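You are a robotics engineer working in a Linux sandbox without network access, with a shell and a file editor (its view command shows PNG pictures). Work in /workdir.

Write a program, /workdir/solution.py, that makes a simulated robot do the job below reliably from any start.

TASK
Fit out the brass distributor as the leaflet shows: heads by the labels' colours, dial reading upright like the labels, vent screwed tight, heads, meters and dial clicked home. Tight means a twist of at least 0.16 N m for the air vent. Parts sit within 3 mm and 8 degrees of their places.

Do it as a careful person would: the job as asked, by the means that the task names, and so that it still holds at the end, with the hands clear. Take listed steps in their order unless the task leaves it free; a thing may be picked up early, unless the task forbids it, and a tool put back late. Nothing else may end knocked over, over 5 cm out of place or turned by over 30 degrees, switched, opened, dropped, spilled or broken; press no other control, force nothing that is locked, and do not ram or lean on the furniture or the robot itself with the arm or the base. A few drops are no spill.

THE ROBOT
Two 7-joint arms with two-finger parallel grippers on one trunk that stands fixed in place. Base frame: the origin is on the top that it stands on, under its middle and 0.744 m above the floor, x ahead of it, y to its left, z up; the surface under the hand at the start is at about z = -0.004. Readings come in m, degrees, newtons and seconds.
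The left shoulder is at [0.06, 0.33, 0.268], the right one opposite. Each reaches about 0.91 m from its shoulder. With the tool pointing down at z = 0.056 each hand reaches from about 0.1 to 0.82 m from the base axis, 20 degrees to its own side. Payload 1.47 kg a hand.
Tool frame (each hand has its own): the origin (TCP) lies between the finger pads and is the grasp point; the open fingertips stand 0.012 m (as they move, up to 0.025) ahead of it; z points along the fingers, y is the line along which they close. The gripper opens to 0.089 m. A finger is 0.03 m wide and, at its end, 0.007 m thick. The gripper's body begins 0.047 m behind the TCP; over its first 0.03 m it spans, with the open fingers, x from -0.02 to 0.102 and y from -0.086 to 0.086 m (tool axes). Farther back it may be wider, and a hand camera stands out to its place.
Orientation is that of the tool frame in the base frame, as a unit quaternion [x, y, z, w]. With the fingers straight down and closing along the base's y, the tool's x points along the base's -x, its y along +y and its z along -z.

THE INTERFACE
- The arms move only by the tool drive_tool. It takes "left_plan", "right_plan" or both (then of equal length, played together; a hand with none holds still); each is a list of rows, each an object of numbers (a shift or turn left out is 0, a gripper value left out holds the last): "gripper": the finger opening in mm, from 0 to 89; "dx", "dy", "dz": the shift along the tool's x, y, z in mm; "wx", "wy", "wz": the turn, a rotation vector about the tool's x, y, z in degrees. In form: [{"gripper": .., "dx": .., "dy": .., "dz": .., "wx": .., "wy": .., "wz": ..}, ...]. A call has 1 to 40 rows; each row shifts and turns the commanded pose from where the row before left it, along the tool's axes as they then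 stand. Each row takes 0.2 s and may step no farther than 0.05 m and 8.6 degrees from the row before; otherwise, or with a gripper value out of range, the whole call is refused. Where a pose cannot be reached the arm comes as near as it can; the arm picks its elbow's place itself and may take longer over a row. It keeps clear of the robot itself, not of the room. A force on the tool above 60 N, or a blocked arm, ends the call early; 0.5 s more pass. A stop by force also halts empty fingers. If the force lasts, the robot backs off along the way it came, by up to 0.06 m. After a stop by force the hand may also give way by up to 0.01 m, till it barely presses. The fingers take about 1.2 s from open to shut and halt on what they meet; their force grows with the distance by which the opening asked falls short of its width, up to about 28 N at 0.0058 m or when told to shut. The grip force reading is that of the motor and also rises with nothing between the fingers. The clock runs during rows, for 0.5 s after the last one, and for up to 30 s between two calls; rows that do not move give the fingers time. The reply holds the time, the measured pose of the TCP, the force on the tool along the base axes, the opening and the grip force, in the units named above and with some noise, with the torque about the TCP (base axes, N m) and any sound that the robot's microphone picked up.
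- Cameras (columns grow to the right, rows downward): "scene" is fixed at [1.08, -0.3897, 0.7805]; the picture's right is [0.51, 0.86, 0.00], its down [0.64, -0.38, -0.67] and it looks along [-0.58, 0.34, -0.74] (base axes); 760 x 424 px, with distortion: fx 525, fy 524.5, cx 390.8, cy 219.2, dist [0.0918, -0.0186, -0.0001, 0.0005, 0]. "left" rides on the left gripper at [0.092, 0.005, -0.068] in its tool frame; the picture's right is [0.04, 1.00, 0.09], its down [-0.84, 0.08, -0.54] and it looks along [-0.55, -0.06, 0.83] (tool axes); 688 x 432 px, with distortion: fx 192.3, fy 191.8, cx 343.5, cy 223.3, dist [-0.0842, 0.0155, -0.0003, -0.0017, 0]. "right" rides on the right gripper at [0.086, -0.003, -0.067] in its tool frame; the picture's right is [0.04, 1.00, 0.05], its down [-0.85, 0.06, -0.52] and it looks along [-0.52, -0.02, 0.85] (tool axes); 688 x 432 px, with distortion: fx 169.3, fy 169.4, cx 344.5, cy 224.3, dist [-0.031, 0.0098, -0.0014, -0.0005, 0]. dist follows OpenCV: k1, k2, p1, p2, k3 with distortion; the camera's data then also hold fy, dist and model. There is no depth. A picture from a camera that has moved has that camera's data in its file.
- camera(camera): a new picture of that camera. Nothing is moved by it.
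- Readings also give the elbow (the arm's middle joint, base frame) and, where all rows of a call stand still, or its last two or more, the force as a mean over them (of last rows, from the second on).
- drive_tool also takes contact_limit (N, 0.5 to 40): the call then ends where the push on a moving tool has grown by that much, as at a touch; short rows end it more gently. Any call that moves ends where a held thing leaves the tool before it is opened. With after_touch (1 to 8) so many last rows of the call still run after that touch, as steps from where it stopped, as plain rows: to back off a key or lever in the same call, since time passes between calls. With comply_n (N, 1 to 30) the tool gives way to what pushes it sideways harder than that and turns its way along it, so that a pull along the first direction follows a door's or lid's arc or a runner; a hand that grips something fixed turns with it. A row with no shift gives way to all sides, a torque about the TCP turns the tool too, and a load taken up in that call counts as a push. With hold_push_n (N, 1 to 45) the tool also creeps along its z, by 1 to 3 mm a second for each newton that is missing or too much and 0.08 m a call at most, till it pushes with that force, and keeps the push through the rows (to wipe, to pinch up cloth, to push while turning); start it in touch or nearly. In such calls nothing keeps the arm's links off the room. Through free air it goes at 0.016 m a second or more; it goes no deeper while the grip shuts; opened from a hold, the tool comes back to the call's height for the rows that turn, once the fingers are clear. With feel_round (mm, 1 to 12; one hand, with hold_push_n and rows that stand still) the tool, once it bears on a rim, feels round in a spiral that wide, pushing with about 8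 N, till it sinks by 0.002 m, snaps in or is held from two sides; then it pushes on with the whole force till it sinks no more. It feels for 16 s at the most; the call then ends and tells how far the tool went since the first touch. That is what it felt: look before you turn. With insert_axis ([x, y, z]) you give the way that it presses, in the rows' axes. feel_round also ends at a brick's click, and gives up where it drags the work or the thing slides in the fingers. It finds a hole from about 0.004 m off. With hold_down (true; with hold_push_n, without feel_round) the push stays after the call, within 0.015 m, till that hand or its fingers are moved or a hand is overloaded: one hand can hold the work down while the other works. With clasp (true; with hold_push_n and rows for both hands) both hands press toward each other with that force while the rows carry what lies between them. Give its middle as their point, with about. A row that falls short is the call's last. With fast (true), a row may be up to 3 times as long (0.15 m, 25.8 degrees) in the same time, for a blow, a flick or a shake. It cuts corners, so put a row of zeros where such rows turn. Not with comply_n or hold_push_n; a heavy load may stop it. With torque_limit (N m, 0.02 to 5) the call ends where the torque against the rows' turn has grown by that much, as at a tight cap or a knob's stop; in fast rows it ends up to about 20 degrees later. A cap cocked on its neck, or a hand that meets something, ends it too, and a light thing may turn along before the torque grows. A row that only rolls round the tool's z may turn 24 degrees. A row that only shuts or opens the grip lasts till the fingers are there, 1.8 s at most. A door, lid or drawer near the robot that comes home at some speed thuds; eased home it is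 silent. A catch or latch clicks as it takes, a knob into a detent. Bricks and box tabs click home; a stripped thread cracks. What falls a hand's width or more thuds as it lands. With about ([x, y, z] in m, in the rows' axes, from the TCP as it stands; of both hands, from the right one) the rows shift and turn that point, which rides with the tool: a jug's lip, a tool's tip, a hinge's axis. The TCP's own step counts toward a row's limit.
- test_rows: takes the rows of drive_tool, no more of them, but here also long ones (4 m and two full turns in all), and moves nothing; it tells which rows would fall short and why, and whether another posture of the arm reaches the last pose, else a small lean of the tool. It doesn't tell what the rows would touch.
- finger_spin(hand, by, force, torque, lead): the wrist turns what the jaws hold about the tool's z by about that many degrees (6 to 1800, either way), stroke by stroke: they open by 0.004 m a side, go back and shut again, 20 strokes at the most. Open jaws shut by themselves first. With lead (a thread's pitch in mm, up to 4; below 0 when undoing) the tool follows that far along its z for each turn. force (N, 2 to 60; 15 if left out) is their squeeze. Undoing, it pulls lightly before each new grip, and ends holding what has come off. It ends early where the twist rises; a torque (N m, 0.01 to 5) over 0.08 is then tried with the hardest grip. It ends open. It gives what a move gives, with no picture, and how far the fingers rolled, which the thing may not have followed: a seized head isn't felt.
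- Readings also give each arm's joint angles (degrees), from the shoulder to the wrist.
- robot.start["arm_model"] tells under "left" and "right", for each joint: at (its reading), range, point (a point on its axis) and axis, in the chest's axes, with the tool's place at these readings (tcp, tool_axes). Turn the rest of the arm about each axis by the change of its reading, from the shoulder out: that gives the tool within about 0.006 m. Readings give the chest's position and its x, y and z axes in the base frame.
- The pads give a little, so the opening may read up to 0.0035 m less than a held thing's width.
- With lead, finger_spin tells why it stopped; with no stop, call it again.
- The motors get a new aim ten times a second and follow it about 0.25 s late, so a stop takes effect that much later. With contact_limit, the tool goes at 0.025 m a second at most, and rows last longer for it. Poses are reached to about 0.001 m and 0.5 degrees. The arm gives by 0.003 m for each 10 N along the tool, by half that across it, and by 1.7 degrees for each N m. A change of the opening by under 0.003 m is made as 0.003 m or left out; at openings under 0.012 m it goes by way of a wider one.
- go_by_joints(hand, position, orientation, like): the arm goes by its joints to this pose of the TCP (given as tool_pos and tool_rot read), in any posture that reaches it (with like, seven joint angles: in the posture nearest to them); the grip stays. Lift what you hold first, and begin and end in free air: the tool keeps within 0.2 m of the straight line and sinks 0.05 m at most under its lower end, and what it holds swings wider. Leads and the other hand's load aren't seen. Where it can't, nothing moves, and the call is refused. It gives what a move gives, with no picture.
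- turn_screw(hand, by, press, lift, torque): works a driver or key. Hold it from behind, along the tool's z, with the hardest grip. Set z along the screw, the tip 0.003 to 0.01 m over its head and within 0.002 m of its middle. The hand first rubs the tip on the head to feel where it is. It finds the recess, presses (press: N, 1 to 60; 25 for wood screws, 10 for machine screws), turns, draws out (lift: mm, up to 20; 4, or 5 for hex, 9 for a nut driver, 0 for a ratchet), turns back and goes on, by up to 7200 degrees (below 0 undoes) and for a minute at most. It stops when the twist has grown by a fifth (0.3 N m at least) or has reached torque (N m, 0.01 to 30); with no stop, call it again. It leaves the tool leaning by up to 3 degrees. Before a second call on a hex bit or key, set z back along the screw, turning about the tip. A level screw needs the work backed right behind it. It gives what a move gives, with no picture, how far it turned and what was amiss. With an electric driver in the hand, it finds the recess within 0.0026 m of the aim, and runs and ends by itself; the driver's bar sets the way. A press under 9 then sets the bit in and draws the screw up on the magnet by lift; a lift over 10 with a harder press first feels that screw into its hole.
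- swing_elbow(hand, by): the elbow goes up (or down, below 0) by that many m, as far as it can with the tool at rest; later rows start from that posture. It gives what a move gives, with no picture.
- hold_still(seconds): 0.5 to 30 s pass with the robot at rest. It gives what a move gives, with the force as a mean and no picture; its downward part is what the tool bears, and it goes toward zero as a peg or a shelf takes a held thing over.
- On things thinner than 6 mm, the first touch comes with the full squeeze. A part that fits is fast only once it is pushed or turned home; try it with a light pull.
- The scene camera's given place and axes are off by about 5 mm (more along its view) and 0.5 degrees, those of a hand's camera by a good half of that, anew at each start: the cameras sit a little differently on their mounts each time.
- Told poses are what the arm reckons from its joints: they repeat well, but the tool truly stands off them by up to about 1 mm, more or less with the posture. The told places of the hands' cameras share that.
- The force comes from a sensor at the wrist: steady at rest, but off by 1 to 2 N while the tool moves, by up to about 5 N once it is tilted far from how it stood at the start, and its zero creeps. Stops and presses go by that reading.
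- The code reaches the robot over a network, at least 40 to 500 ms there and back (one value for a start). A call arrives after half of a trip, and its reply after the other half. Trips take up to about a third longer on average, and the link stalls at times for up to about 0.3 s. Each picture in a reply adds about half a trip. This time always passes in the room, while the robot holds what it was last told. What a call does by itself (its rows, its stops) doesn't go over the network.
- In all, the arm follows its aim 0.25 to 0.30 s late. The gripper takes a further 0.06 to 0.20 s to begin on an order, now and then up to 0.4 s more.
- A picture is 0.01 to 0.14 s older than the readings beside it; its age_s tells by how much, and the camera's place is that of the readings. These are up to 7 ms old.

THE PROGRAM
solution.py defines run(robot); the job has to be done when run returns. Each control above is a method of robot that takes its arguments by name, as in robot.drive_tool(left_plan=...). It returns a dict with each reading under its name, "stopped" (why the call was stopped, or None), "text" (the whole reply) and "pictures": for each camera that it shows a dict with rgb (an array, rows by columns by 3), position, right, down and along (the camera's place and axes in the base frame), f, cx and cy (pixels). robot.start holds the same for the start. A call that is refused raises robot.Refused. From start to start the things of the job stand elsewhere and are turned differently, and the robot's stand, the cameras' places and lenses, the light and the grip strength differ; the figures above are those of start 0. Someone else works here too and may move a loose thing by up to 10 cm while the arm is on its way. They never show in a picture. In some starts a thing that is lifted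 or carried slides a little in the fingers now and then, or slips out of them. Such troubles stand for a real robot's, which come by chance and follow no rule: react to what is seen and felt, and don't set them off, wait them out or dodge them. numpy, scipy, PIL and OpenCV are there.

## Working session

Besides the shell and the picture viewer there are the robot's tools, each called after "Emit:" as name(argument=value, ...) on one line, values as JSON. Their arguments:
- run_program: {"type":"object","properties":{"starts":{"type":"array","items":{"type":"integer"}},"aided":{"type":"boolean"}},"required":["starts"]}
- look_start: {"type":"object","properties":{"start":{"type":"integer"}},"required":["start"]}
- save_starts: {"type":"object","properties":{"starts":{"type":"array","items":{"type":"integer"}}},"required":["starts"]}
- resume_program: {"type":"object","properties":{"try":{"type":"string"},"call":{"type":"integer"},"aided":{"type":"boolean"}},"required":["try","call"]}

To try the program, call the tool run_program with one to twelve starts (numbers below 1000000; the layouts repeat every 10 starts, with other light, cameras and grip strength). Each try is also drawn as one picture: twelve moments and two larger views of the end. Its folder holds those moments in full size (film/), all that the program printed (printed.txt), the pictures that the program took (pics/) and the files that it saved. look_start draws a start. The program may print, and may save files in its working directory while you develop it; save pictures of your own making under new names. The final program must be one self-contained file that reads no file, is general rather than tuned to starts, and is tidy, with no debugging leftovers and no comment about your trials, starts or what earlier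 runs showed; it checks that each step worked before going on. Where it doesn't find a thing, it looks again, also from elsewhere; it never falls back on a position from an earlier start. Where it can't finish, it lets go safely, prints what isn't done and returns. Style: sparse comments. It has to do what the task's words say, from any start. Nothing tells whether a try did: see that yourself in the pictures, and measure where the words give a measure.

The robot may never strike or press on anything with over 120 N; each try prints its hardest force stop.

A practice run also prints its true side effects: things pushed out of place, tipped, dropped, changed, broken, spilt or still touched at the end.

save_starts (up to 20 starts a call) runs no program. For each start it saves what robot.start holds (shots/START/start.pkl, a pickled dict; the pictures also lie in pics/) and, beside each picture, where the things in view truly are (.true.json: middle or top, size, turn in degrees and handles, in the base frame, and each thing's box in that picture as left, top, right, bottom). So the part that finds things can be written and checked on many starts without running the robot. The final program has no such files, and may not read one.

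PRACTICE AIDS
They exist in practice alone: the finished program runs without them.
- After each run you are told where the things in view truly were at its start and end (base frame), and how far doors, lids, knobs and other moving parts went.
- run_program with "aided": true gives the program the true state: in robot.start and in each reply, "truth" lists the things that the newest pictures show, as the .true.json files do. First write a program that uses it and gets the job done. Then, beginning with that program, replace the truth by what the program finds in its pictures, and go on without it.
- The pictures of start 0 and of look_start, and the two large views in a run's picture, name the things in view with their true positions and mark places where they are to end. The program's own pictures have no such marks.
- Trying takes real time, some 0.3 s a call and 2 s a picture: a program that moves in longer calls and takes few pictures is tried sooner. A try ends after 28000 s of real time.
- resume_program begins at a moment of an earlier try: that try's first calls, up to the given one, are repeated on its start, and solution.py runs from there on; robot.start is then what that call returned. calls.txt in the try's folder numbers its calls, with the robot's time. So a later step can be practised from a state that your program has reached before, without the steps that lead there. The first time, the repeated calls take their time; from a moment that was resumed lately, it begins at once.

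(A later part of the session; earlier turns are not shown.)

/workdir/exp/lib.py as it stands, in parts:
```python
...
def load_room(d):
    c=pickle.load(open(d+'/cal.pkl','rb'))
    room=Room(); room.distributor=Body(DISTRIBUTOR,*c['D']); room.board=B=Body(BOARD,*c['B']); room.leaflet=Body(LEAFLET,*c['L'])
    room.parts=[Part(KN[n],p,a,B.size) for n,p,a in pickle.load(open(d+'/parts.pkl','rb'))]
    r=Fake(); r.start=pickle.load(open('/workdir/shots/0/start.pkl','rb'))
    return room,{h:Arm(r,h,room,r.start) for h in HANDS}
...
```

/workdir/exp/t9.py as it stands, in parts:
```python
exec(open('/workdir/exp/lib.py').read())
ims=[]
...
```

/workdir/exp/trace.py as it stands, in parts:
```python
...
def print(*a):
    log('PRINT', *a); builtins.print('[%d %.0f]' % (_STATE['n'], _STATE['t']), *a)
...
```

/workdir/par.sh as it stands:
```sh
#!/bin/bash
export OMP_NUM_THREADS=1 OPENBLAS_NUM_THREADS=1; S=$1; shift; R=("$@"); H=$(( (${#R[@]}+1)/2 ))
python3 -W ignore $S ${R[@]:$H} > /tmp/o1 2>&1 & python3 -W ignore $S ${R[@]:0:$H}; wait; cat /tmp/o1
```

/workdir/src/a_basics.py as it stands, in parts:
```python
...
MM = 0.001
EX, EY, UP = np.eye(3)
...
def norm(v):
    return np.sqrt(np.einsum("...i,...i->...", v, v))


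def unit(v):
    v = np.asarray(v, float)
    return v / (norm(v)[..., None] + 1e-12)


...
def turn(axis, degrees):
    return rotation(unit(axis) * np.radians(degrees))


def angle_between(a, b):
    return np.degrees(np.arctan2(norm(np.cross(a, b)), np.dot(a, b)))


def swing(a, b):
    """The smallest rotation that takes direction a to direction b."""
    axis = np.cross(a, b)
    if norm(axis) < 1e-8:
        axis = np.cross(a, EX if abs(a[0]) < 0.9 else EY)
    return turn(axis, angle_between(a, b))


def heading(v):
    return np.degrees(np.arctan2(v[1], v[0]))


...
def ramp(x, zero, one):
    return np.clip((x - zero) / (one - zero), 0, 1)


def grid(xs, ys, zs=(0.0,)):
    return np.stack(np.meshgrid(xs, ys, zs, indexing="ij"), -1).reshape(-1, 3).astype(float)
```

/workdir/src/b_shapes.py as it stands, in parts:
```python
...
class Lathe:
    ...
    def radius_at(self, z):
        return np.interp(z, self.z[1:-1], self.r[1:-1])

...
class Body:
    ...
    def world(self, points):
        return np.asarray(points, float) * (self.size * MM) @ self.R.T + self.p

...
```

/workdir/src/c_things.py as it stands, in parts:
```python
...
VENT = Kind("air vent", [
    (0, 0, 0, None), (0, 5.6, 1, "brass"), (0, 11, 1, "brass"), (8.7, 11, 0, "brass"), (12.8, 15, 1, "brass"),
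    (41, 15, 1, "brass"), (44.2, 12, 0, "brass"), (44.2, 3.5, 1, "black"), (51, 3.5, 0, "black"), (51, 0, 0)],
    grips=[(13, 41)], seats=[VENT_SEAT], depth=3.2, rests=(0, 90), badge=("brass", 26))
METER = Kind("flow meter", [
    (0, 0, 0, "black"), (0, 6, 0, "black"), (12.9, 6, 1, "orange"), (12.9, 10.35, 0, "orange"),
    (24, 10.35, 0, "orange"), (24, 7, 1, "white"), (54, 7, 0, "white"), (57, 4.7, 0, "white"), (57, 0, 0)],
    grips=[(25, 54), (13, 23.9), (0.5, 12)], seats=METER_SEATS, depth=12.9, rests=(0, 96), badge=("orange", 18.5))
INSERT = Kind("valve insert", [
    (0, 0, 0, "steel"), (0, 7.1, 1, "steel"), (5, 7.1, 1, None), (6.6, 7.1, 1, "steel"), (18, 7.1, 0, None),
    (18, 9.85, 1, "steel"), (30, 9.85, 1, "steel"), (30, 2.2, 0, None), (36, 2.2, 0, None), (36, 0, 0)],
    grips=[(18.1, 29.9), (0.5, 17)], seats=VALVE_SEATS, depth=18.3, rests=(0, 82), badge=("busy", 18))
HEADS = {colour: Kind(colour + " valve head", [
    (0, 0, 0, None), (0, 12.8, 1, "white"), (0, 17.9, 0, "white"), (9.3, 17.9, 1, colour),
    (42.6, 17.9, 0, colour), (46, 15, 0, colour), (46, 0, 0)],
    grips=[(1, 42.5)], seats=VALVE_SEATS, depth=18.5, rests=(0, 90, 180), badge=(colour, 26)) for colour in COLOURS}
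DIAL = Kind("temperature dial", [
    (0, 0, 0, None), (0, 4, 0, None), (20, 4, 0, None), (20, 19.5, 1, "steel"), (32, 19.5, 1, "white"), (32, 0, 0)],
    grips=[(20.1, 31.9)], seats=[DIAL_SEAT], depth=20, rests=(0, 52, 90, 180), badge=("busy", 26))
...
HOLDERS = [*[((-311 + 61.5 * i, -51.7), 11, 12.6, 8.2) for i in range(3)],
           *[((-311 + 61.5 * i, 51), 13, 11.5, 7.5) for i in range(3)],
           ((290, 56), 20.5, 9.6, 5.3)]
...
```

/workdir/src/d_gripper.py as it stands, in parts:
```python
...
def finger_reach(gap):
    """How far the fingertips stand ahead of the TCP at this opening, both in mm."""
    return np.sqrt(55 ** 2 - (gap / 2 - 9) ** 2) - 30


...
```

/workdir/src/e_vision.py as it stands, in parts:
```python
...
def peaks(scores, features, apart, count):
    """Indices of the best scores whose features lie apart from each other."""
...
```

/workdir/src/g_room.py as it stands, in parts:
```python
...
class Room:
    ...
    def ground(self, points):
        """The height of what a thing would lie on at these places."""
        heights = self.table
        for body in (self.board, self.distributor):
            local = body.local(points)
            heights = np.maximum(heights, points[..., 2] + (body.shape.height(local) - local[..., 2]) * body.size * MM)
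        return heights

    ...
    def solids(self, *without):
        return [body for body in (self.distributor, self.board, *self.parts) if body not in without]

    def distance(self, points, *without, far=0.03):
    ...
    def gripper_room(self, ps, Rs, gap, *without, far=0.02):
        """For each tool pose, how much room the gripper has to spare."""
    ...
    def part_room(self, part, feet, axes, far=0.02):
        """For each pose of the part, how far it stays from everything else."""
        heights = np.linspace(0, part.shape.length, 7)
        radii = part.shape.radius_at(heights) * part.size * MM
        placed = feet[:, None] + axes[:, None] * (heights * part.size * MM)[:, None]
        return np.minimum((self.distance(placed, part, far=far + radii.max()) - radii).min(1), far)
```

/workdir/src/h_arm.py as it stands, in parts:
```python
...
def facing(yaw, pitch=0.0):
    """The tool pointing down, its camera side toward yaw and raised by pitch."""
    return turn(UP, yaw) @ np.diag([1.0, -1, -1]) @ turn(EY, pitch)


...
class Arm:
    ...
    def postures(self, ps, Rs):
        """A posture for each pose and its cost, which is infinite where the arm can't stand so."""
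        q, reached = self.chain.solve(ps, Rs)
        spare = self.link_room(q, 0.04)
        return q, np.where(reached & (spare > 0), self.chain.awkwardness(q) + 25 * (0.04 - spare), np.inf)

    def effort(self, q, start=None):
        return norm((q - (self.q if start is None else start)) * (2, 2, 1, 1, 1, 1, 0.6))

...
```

View /workdir/v/a.png

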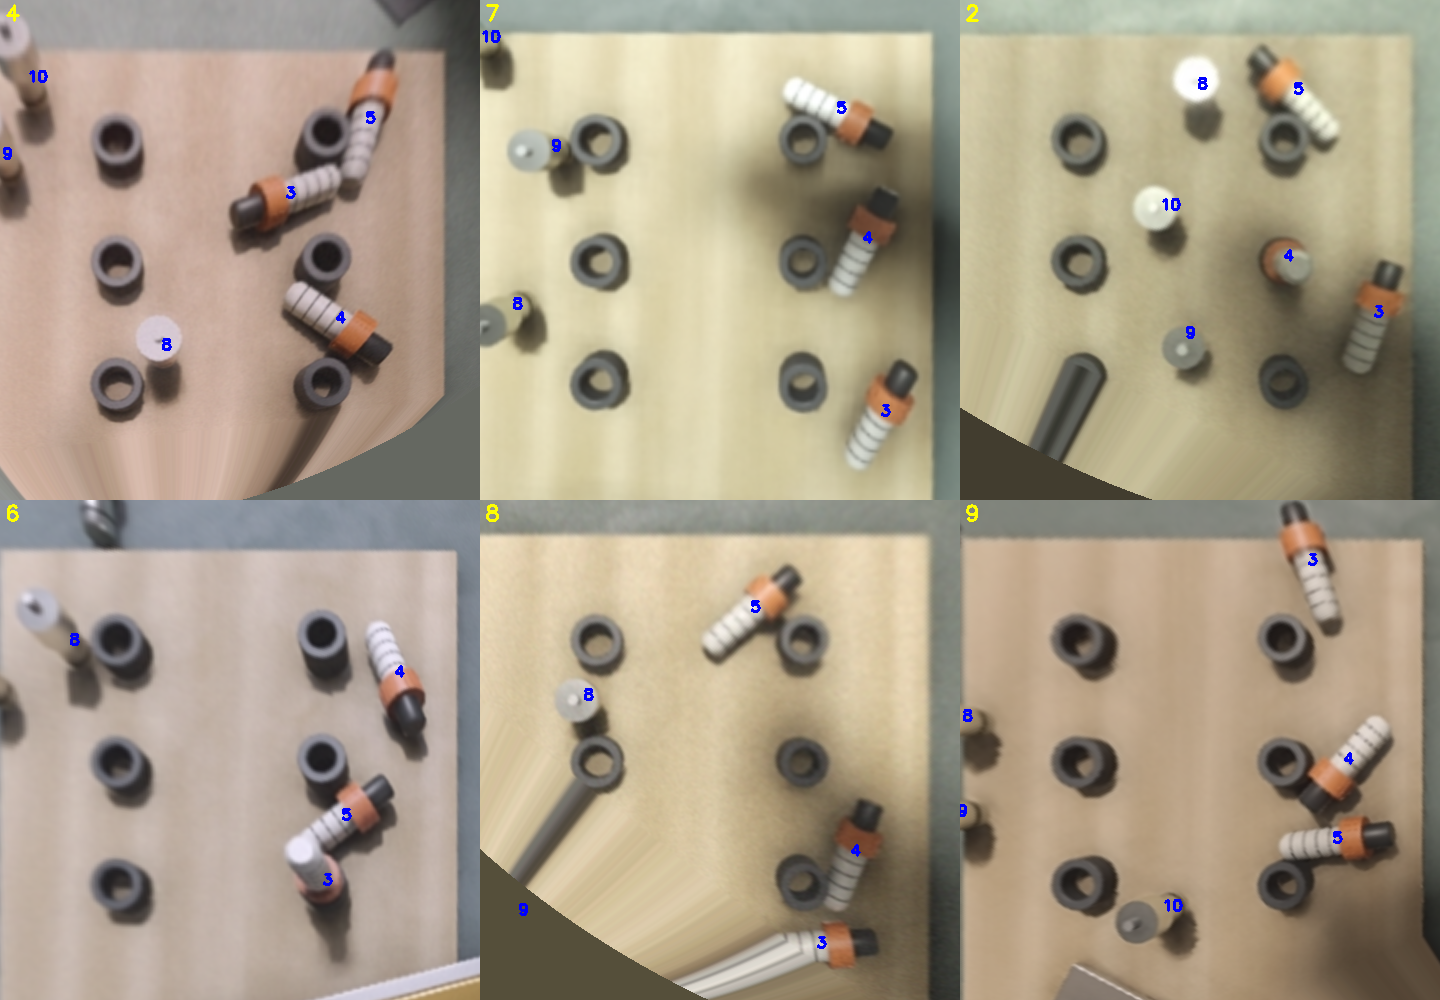

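```bash
cd /workdir && cat > src/i_plan.py <<'E'
# ---------------------------------------------------------------- choosing holds and places

Hold = collections.namedtuple("Hold", "cost p R q opening width")
Place = collections.namedtuple("Place", "cost p R q")
Move = collections.namedtuple("Move", "cost hold place")
HOVER = 0.04


def pad_inset(points, width):
    return np.minimum(15 - np.abs(points[..., 0]), finger_reach(width) - points[..., 2])


def pad_places(part, stretch, lean, bare, centred):
    """Where the part's foot may lie in the tool frame with this stretch between the pads, and on how much they bear."""
    heights = np.linspace(0, part.shape.length, 60)
    heights, radii = heights * part.size, part.shape.radius_at(heights) * part.size
    held, radius = np.linspace(*stretch, 24) * part.size, part.shape.radius_at(np.mean(stretch)) * part.size
    tip, axis = finger_reach(2 * radius), turn(EY, -lean) @ -UP
    feet = grid((0,) if centred else np.arange(-20, 21, 2), (0,), tip - np.arange(-8, 26)) - axis * held.mean()
    bearing = ramp(pad_inset(feet[:, None] + axis * held[:, None], 2 * radius), 0, 4).mean(1) * np.ptp(held)
    wider = radii > radius + 0.3
    bulge = np.sqrt(radii[wider, None] ** 2 - radius ** 2) * np.cross(EY, axis)
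    in_the_way = np.vstack([axis * heights[wider, None] + share * bulge for share in np.linspace(-1, 1, 7)])
    fits = (bearing > 4.5) & (pad_inset(feet[:, None] + in_the_way, 2 * radius) < -2).all(1)
    fits &= (tip * UP - feet) @ axis - 15 * abs(axis[0]) > bare
    fits &= feet[:, 2] + (heights * axis[2] - radii * abs(axis[0])).min() > -36
    return feet[fits], bearing[fits]


def crosswise(part, leans, bare=4.0, centred=False):
    """Families of holds that close across the part: width, and for each orientation the foot's places and their costs."""
    axis = part.axis
    if abs(axis[2]) > 0.94:
        closings = [unit(np.cross(axis, turn(UP, yaw) @ EX)) for yaw in range(0, 360, 15 if centred else 30)]
    else:
        closings = [turn(axis, roll + flip) @ unit(np.cross(UP, axis)) for flip in (0, 180) for roll in (0, -12, 12, -24, 24)]
    for rank, stretch in enumerate(part.kind.grips):
        places = [(lean, *pad_places(part, stretch, lean, bare, centred)) for lean in leans]
        yield (2 * part.shape.radius_at(np.mean(stretch)) * part.size,
               [(np.column_stack([np.cross(axis, y), y, -axis]) @ turn(EY, lean), feet, 16 / bearing.clip(0, 22) + 0.2 * rank)
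                for lean, feet, bearing in places for y in closings])


def lengthwise(part):
    """The family of holds that take a lying part by its two ends."""
    width = part.shape.length * part.size
    middles = grid(np.arange(-12, 13, 2), (0,), finger_reach(width) - np.arange(2, 15))
    middles = middles[pad_inset(middles, width) >= 3]
    if abs(part.axis[2]) < 0.35:
        across = unit(np.cross(UP, part.axis))
        level = np.column_stack([across, part.axis, np.cross(across, part.axis)])
        Rs = [level @ turn(UP, flip) @ turn(EY, pitch) for flip in (0, 180) for pitch in range(-30, 46, 15)]
        yield width, [(R, middles - part.axis @ R * width / 2, 1.5 + 8 / pad_inset(middles, width)) for R in Rs]


def holds(arm, part, families):
    """For each family and orientation the best hold that the arm reaches and the room allows, the best first."""
    room, found = arm.room, []
    for width, options in families:
        options = [(R, feet, costs) for R, feet, costs in options if len(feet) and angle_between(R[:, 2], -UP) < 66]
        if not options:
            continue
        Rs = np.array([R for R, _, _ in options])
        rough = np.array([part.p - R @ feet.mean(0) * MM for R, feet, _ in options])
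        q, strain = arm.postures(rough + UP * HOVER, Rs)
        strain = np.maximum(strain, arm.postures(rough, Rs)[1]) + 0.1 * arm.effort(q) + 2.5 * np.abs(Rs[:, 2, 1])
        corners = grid((-15.5, 15.5), (-width / 2 - 7, width / 2 + 7), (finger_reach(width),)) * MM
        poses = []
        for k in np.flatnonzero(np.isfinite(strain)):
            R, feet, costs = options[k]
            ps = part.p - feet @ R.T * MM
            lowest = ps[:, None] + corners @ R.T
            costs = costs + strain[k] + 12 * norm(ps - part.middle)
            costs[(lowest[..., 2] - room.ground(lowest)).min(1) < 1.6 * MM] = np.inf
            poses += [(costs[i], ps[i], k) for i in peaks(-costs, ps, 3.5 * MM, 16)]
        if not poses:
            continue
        costs, ps, ks = (np.array(column) for column in zip(*poses))
        best, free = {}, room.gripper_room(ps, Rs[ks], width, part, far=0.002) > 0.3 * MM
        for opening, penalty in ((width + 5, 1.0), (width + 8, 0.4), (width + 14, 0)):
            costs, ps, ks = costs[free], ps[free], ks[free]
            free = room.gripper_room(ps, Rs[ks], opening, part, far=0.002) > 0.8 * MM
            beside = room.gripper_room(ps + 0.003 * UP, Rs[ks], opening, part, far=0.0045)
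            for i in np.flatnonzero(free & (beside > 0)):
                cost, k = costs[i] + penalty + 400 * (0.0045 - beside[i]), ks[i]
                if k not in best or cost < best[k].cost:
                    best[k] = Hold(cost, ps[i], Rs[k], q[k], opening, width)
        found += best.values()
    lifts = UP * np.arange(0.008, HOVER + 0.02, 0.008)[:, None]
    return (hold for hold in sorted(found, key=lambda hold: hold.cost)
            if room.gripper_room(hold.p + lifts, hold.R, hold.opening, part, far=0.002).min() > 0)


def pose_costs(arm, ps, Rs, opening, part):
    """The posture above each tool pose, and how awkward and cramped the pose is."""
    q, strain = arm.postures(ps + UP * HOVER, Rs)
    costs = np.maximum(strain, arm.postures(ps, Rs)[1])
    costs[arm.room.gripper_room(ps, Rs, opening, part, far=0.002) < 0] = np.inf
    return q, costs + 150 * (0.01 - arm.room.gripper_room(ps + 0.008 * UP, Rs, opening, part, far=0.01))


def release_gap(part, hold):
    return min(max(2 * part.shape.radius * part.size, hold.width) + 9, 89)


def best_place(arm, part, hold, ps, Rs, extra=0):
    q, costs = pose_costs(arm, ps, Rs, release_gap(part, hold), part)
    costs += extra + 0.25 * norm(Rs[..., 1] - hold.R[:, 1])
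    k = costs.argmin()
    return Place(costs[k], ps[k], Rs[k], q[k])


def free_spots(room, part, count=8):
    """Clear places on the board, and a cost for each."""
    spots = room.board.world(grid(np.arange(-335, 336, 10), np.arange(-90, 91, 10)))
    clear = np.minimum(norm(spots[:, None] - room.board.world([(*at, 0) for at, *_ in HOLDERS])).min(1) - 0.008, 0.06)
    for body, height in itertools.product(room.solids(room.board, part), (0.005, 0.02)):
        clear = np.minimum(clear, body.distance(spots + UP * height))
    costs = 60 * (0.06 - clear) + 5 * norm(spots - part.p) + 20 * (clear < part.shape.radius * MM + 0.016)
    chosen = peaks(-costs, spots, 0.04, count)
    return spots[chosen], costs[chosen]


def resting_place(arm, part, hold, tilt):
    """Where to set the part down at this tilt, once it is held so."""
    spots, costs = free_spots(arm.room, part)
    axis, cosine, sine = part.axis @ hold.R, np.cos(np.radians(tilt)), np.sin(np.radians(tilt))
    level = swing(axis * cosine + unit(axis * axis[2] - UP) * sine, -UP)
    yaws = range(0, 360, 20)
    Rs = np.array([facing(yaw) @ level for _ in spots for yaw in yaws])
    spots, costs = np.repeat(spots, len(yaws), 0), np.repeat(costs, len(yaws))
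    middles = spots + UP * (part.shape.r * sine - (part.shape.z - part.shape.middle[2]) * cosine).max() * part.size * MM
    if tilt:
        costs[arm.room.part_room(part, middles - Rs @ axis * norm(part.middle - part.p) + UP * MM, Rs @ axis) < 0] = np.inf
        later = [np.array([facing(heading(R @ axis) + flip, pitch) for R in Rs]) for flip, pitch in ((0, -33), (180, 53))]
        costs += np.minimum(*(pose_costs(arm, middles + 0.005 * UP - 0.025 * R[..., 2], R, 2 * part.shape.radius + 12, part)[1]
                              for R in later)).clip(0, 6)
    return best_place(arm, part, hold, middles - Rs @ ((part.middle - hold.p) @ hold.R), Rs, costs)


def seating_place(arm, part, hold, seat):
    """Where the tool ends when it has brought the part home, once it is held so."""
    distributor = arm.room.distributor
    spins = (0,) if part.kind is DIAL else range(0, 360, 15)
    Rs = np.array([distributor.R @ turn(UP, spin) @ part.R.T @ hold.R for spin in spins])
    return best_place(arm, part, hold, distributor.world(seat - UP * part.kind.depth) - Rs @ ((part.p - hold.p) @ hold.R), Rs)


def best_move(candidates, place_for):
    """The hold and the place that are best together; its cost is infinite where there is none."""
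    best = Move(np.inf, None, None)
    for hold in itertools.islice(candidates, 25):
        if hold.cost + 0.5 > best.cost:
            break
        place = place_for(hold)
        if hold.cost + place.cost < best.cost:
            best = Move(hold.cost + place.cost, hold, place)
    return best


def move_to_seat(arm, part, seat):
    bare = part.kind.depth * part.size + 2.5 if part.shape.radius < 14 else 6
    return best_move(holds(arm, part, crosswise(part, (0,), bare, True)), lambda hold: seating_place(arm, part, hold, seat))


def move_to_rest(arm, part, tilt):
    leans = {sign * (tilt + pitch) for sign in (-1, 1) for pitch in range(-60, 61, 10) if 0 <= tilt + pitch <= 180}
    families = [*crosswise(part, sorted(leans)), *(lengthwise(part) if tilt else ())]
    return best_move(holds(arm, part, families), lambda hold: resting_place(arm, part, hold, tilt))


E
cat > exp/t7.py <<'E'
exec(open('/workdir/exp/lib.py').read())
for d in sys.argv[1:]:
    room,arms=load_room(d); out=[]
    for p in sorted(room.parts,key=lambda p:[VENT,METER,INSERT,*HEADS.values(),DIAL].index(p.kind)):
        t0=time.time(); a=arms['right' if p.kind in (METER,INSERT) else 'left']; tilt=angle_between(p.axis,UP)
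        f=lambda w,m:'%s %.1f+%.1f l%d w%d+%d'%(w,m.hold.cost,m.place.cost,np.degrees(np.arctan2(p.axis@m.hold.R[:,0],-p.axis@m.hold.R[:,2])),m.hold.width,round(m.hold.opening-m.hold.width)) if m.hold else w+'-'
        if tilt<15:
            m=move_to_seat(a,p,np.array(p.kind.seats[-1]))
            if m.cost>4: out.append(p.kind.name[:3]+f('S',m))
        else:
            m=move_to_rest(a,p,0)
            if m.cost>4: out.append(p.kind.name[:3]+f('U',m)+' '+f('L',move_to_rest(a,p,p.kind.rests[1])))
        room.parts.remove(p)
    print(d[-2:],' | '.join(out),flush=True)
E
time ./par.sh exp/t7.py runs/006_start{4,7} runs/007_start{21,22,23,25,26,28,29}
```

```text
t4 floU- L 2.6+1.1 l-115 w21+8 | floU- L 4.4+0.7 l-63 w60+14 | floU- L 5.3+1.3 l-115 w60+14 | bluU 2.9+1.8 l59 w37+14 L 2.2+1.2 l-59 w37+14
t7 floU- L 1.3+1.0 l95 w14+14 | floU 4.8+1.2 l-39 w21+14 L 2.1+1.0 l95 w21+14 | floU- L 4.3+1.2 l49 w60+14
21 airU- L 1.0+0.2 l89 w31+14 | floU 4.7+1.7 l-39 w21+14 L 2.1+1.1 l-95 w21+14 | floU- L 3.3+1.5 l-105 w21+14 | floU 3.6+1.5 l-49 w14+14 L 1.3+1.1 l95 w14+14
22 floU 5.3+2.0 l-49 w14+14 L 1.2+1.8 l95 w14+14 | floU- L 4.6+2.1 l-115 w20+14
23 floU- L 3.9+1.2 l115 w21+14 | floU 3.7+1.8 l-49 w14+14 L 1.7+1.1 l-95 w14+8 | floU 4.4+1.7 l-49 w14+14 L 1.4+1.2 l-95 w14+14
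25 floU- L 1.6+1.1 l95 w14+14 | floU 5.3+1.9 l59 w14+14 L 1.4+1.5 l95 w14+14 | floU 3.6+1.6 l-49 w14+14 L 1.3+1.0 l95 w14+14 | bluU- L-
26 floU 6.1+1.4 l-39 w14+5 L 2.1+1.2 l-95 w20+14 | floU- L 4.1+1.6 l-90 w57+14
28 airU 3.5+0.6 l-39 w30+14 L 1.2+0.6 l109 w30+14 | floU- L 2.3+0.7 l95 w14+8 | floU- L 2.2+0.9 l95 w20+14 | floU 3.7+1.5 l-49 w14+14 L 1.5+1.0 l95 w14+14 | valU- L 2.0+1.3 l81 w19+14
29 floU- L 2.2+1.3 l95 w21+14 | floU 5.0+0.8 l-39 w14+14 L 1.3+0.9 l-95 w14+14 | floU 2.9+1.2 l59 w21+14 L 2.4+0.7 l85 w14+14
real	0m21.260s
user	0m41.701s
sys	0m0.563s
```

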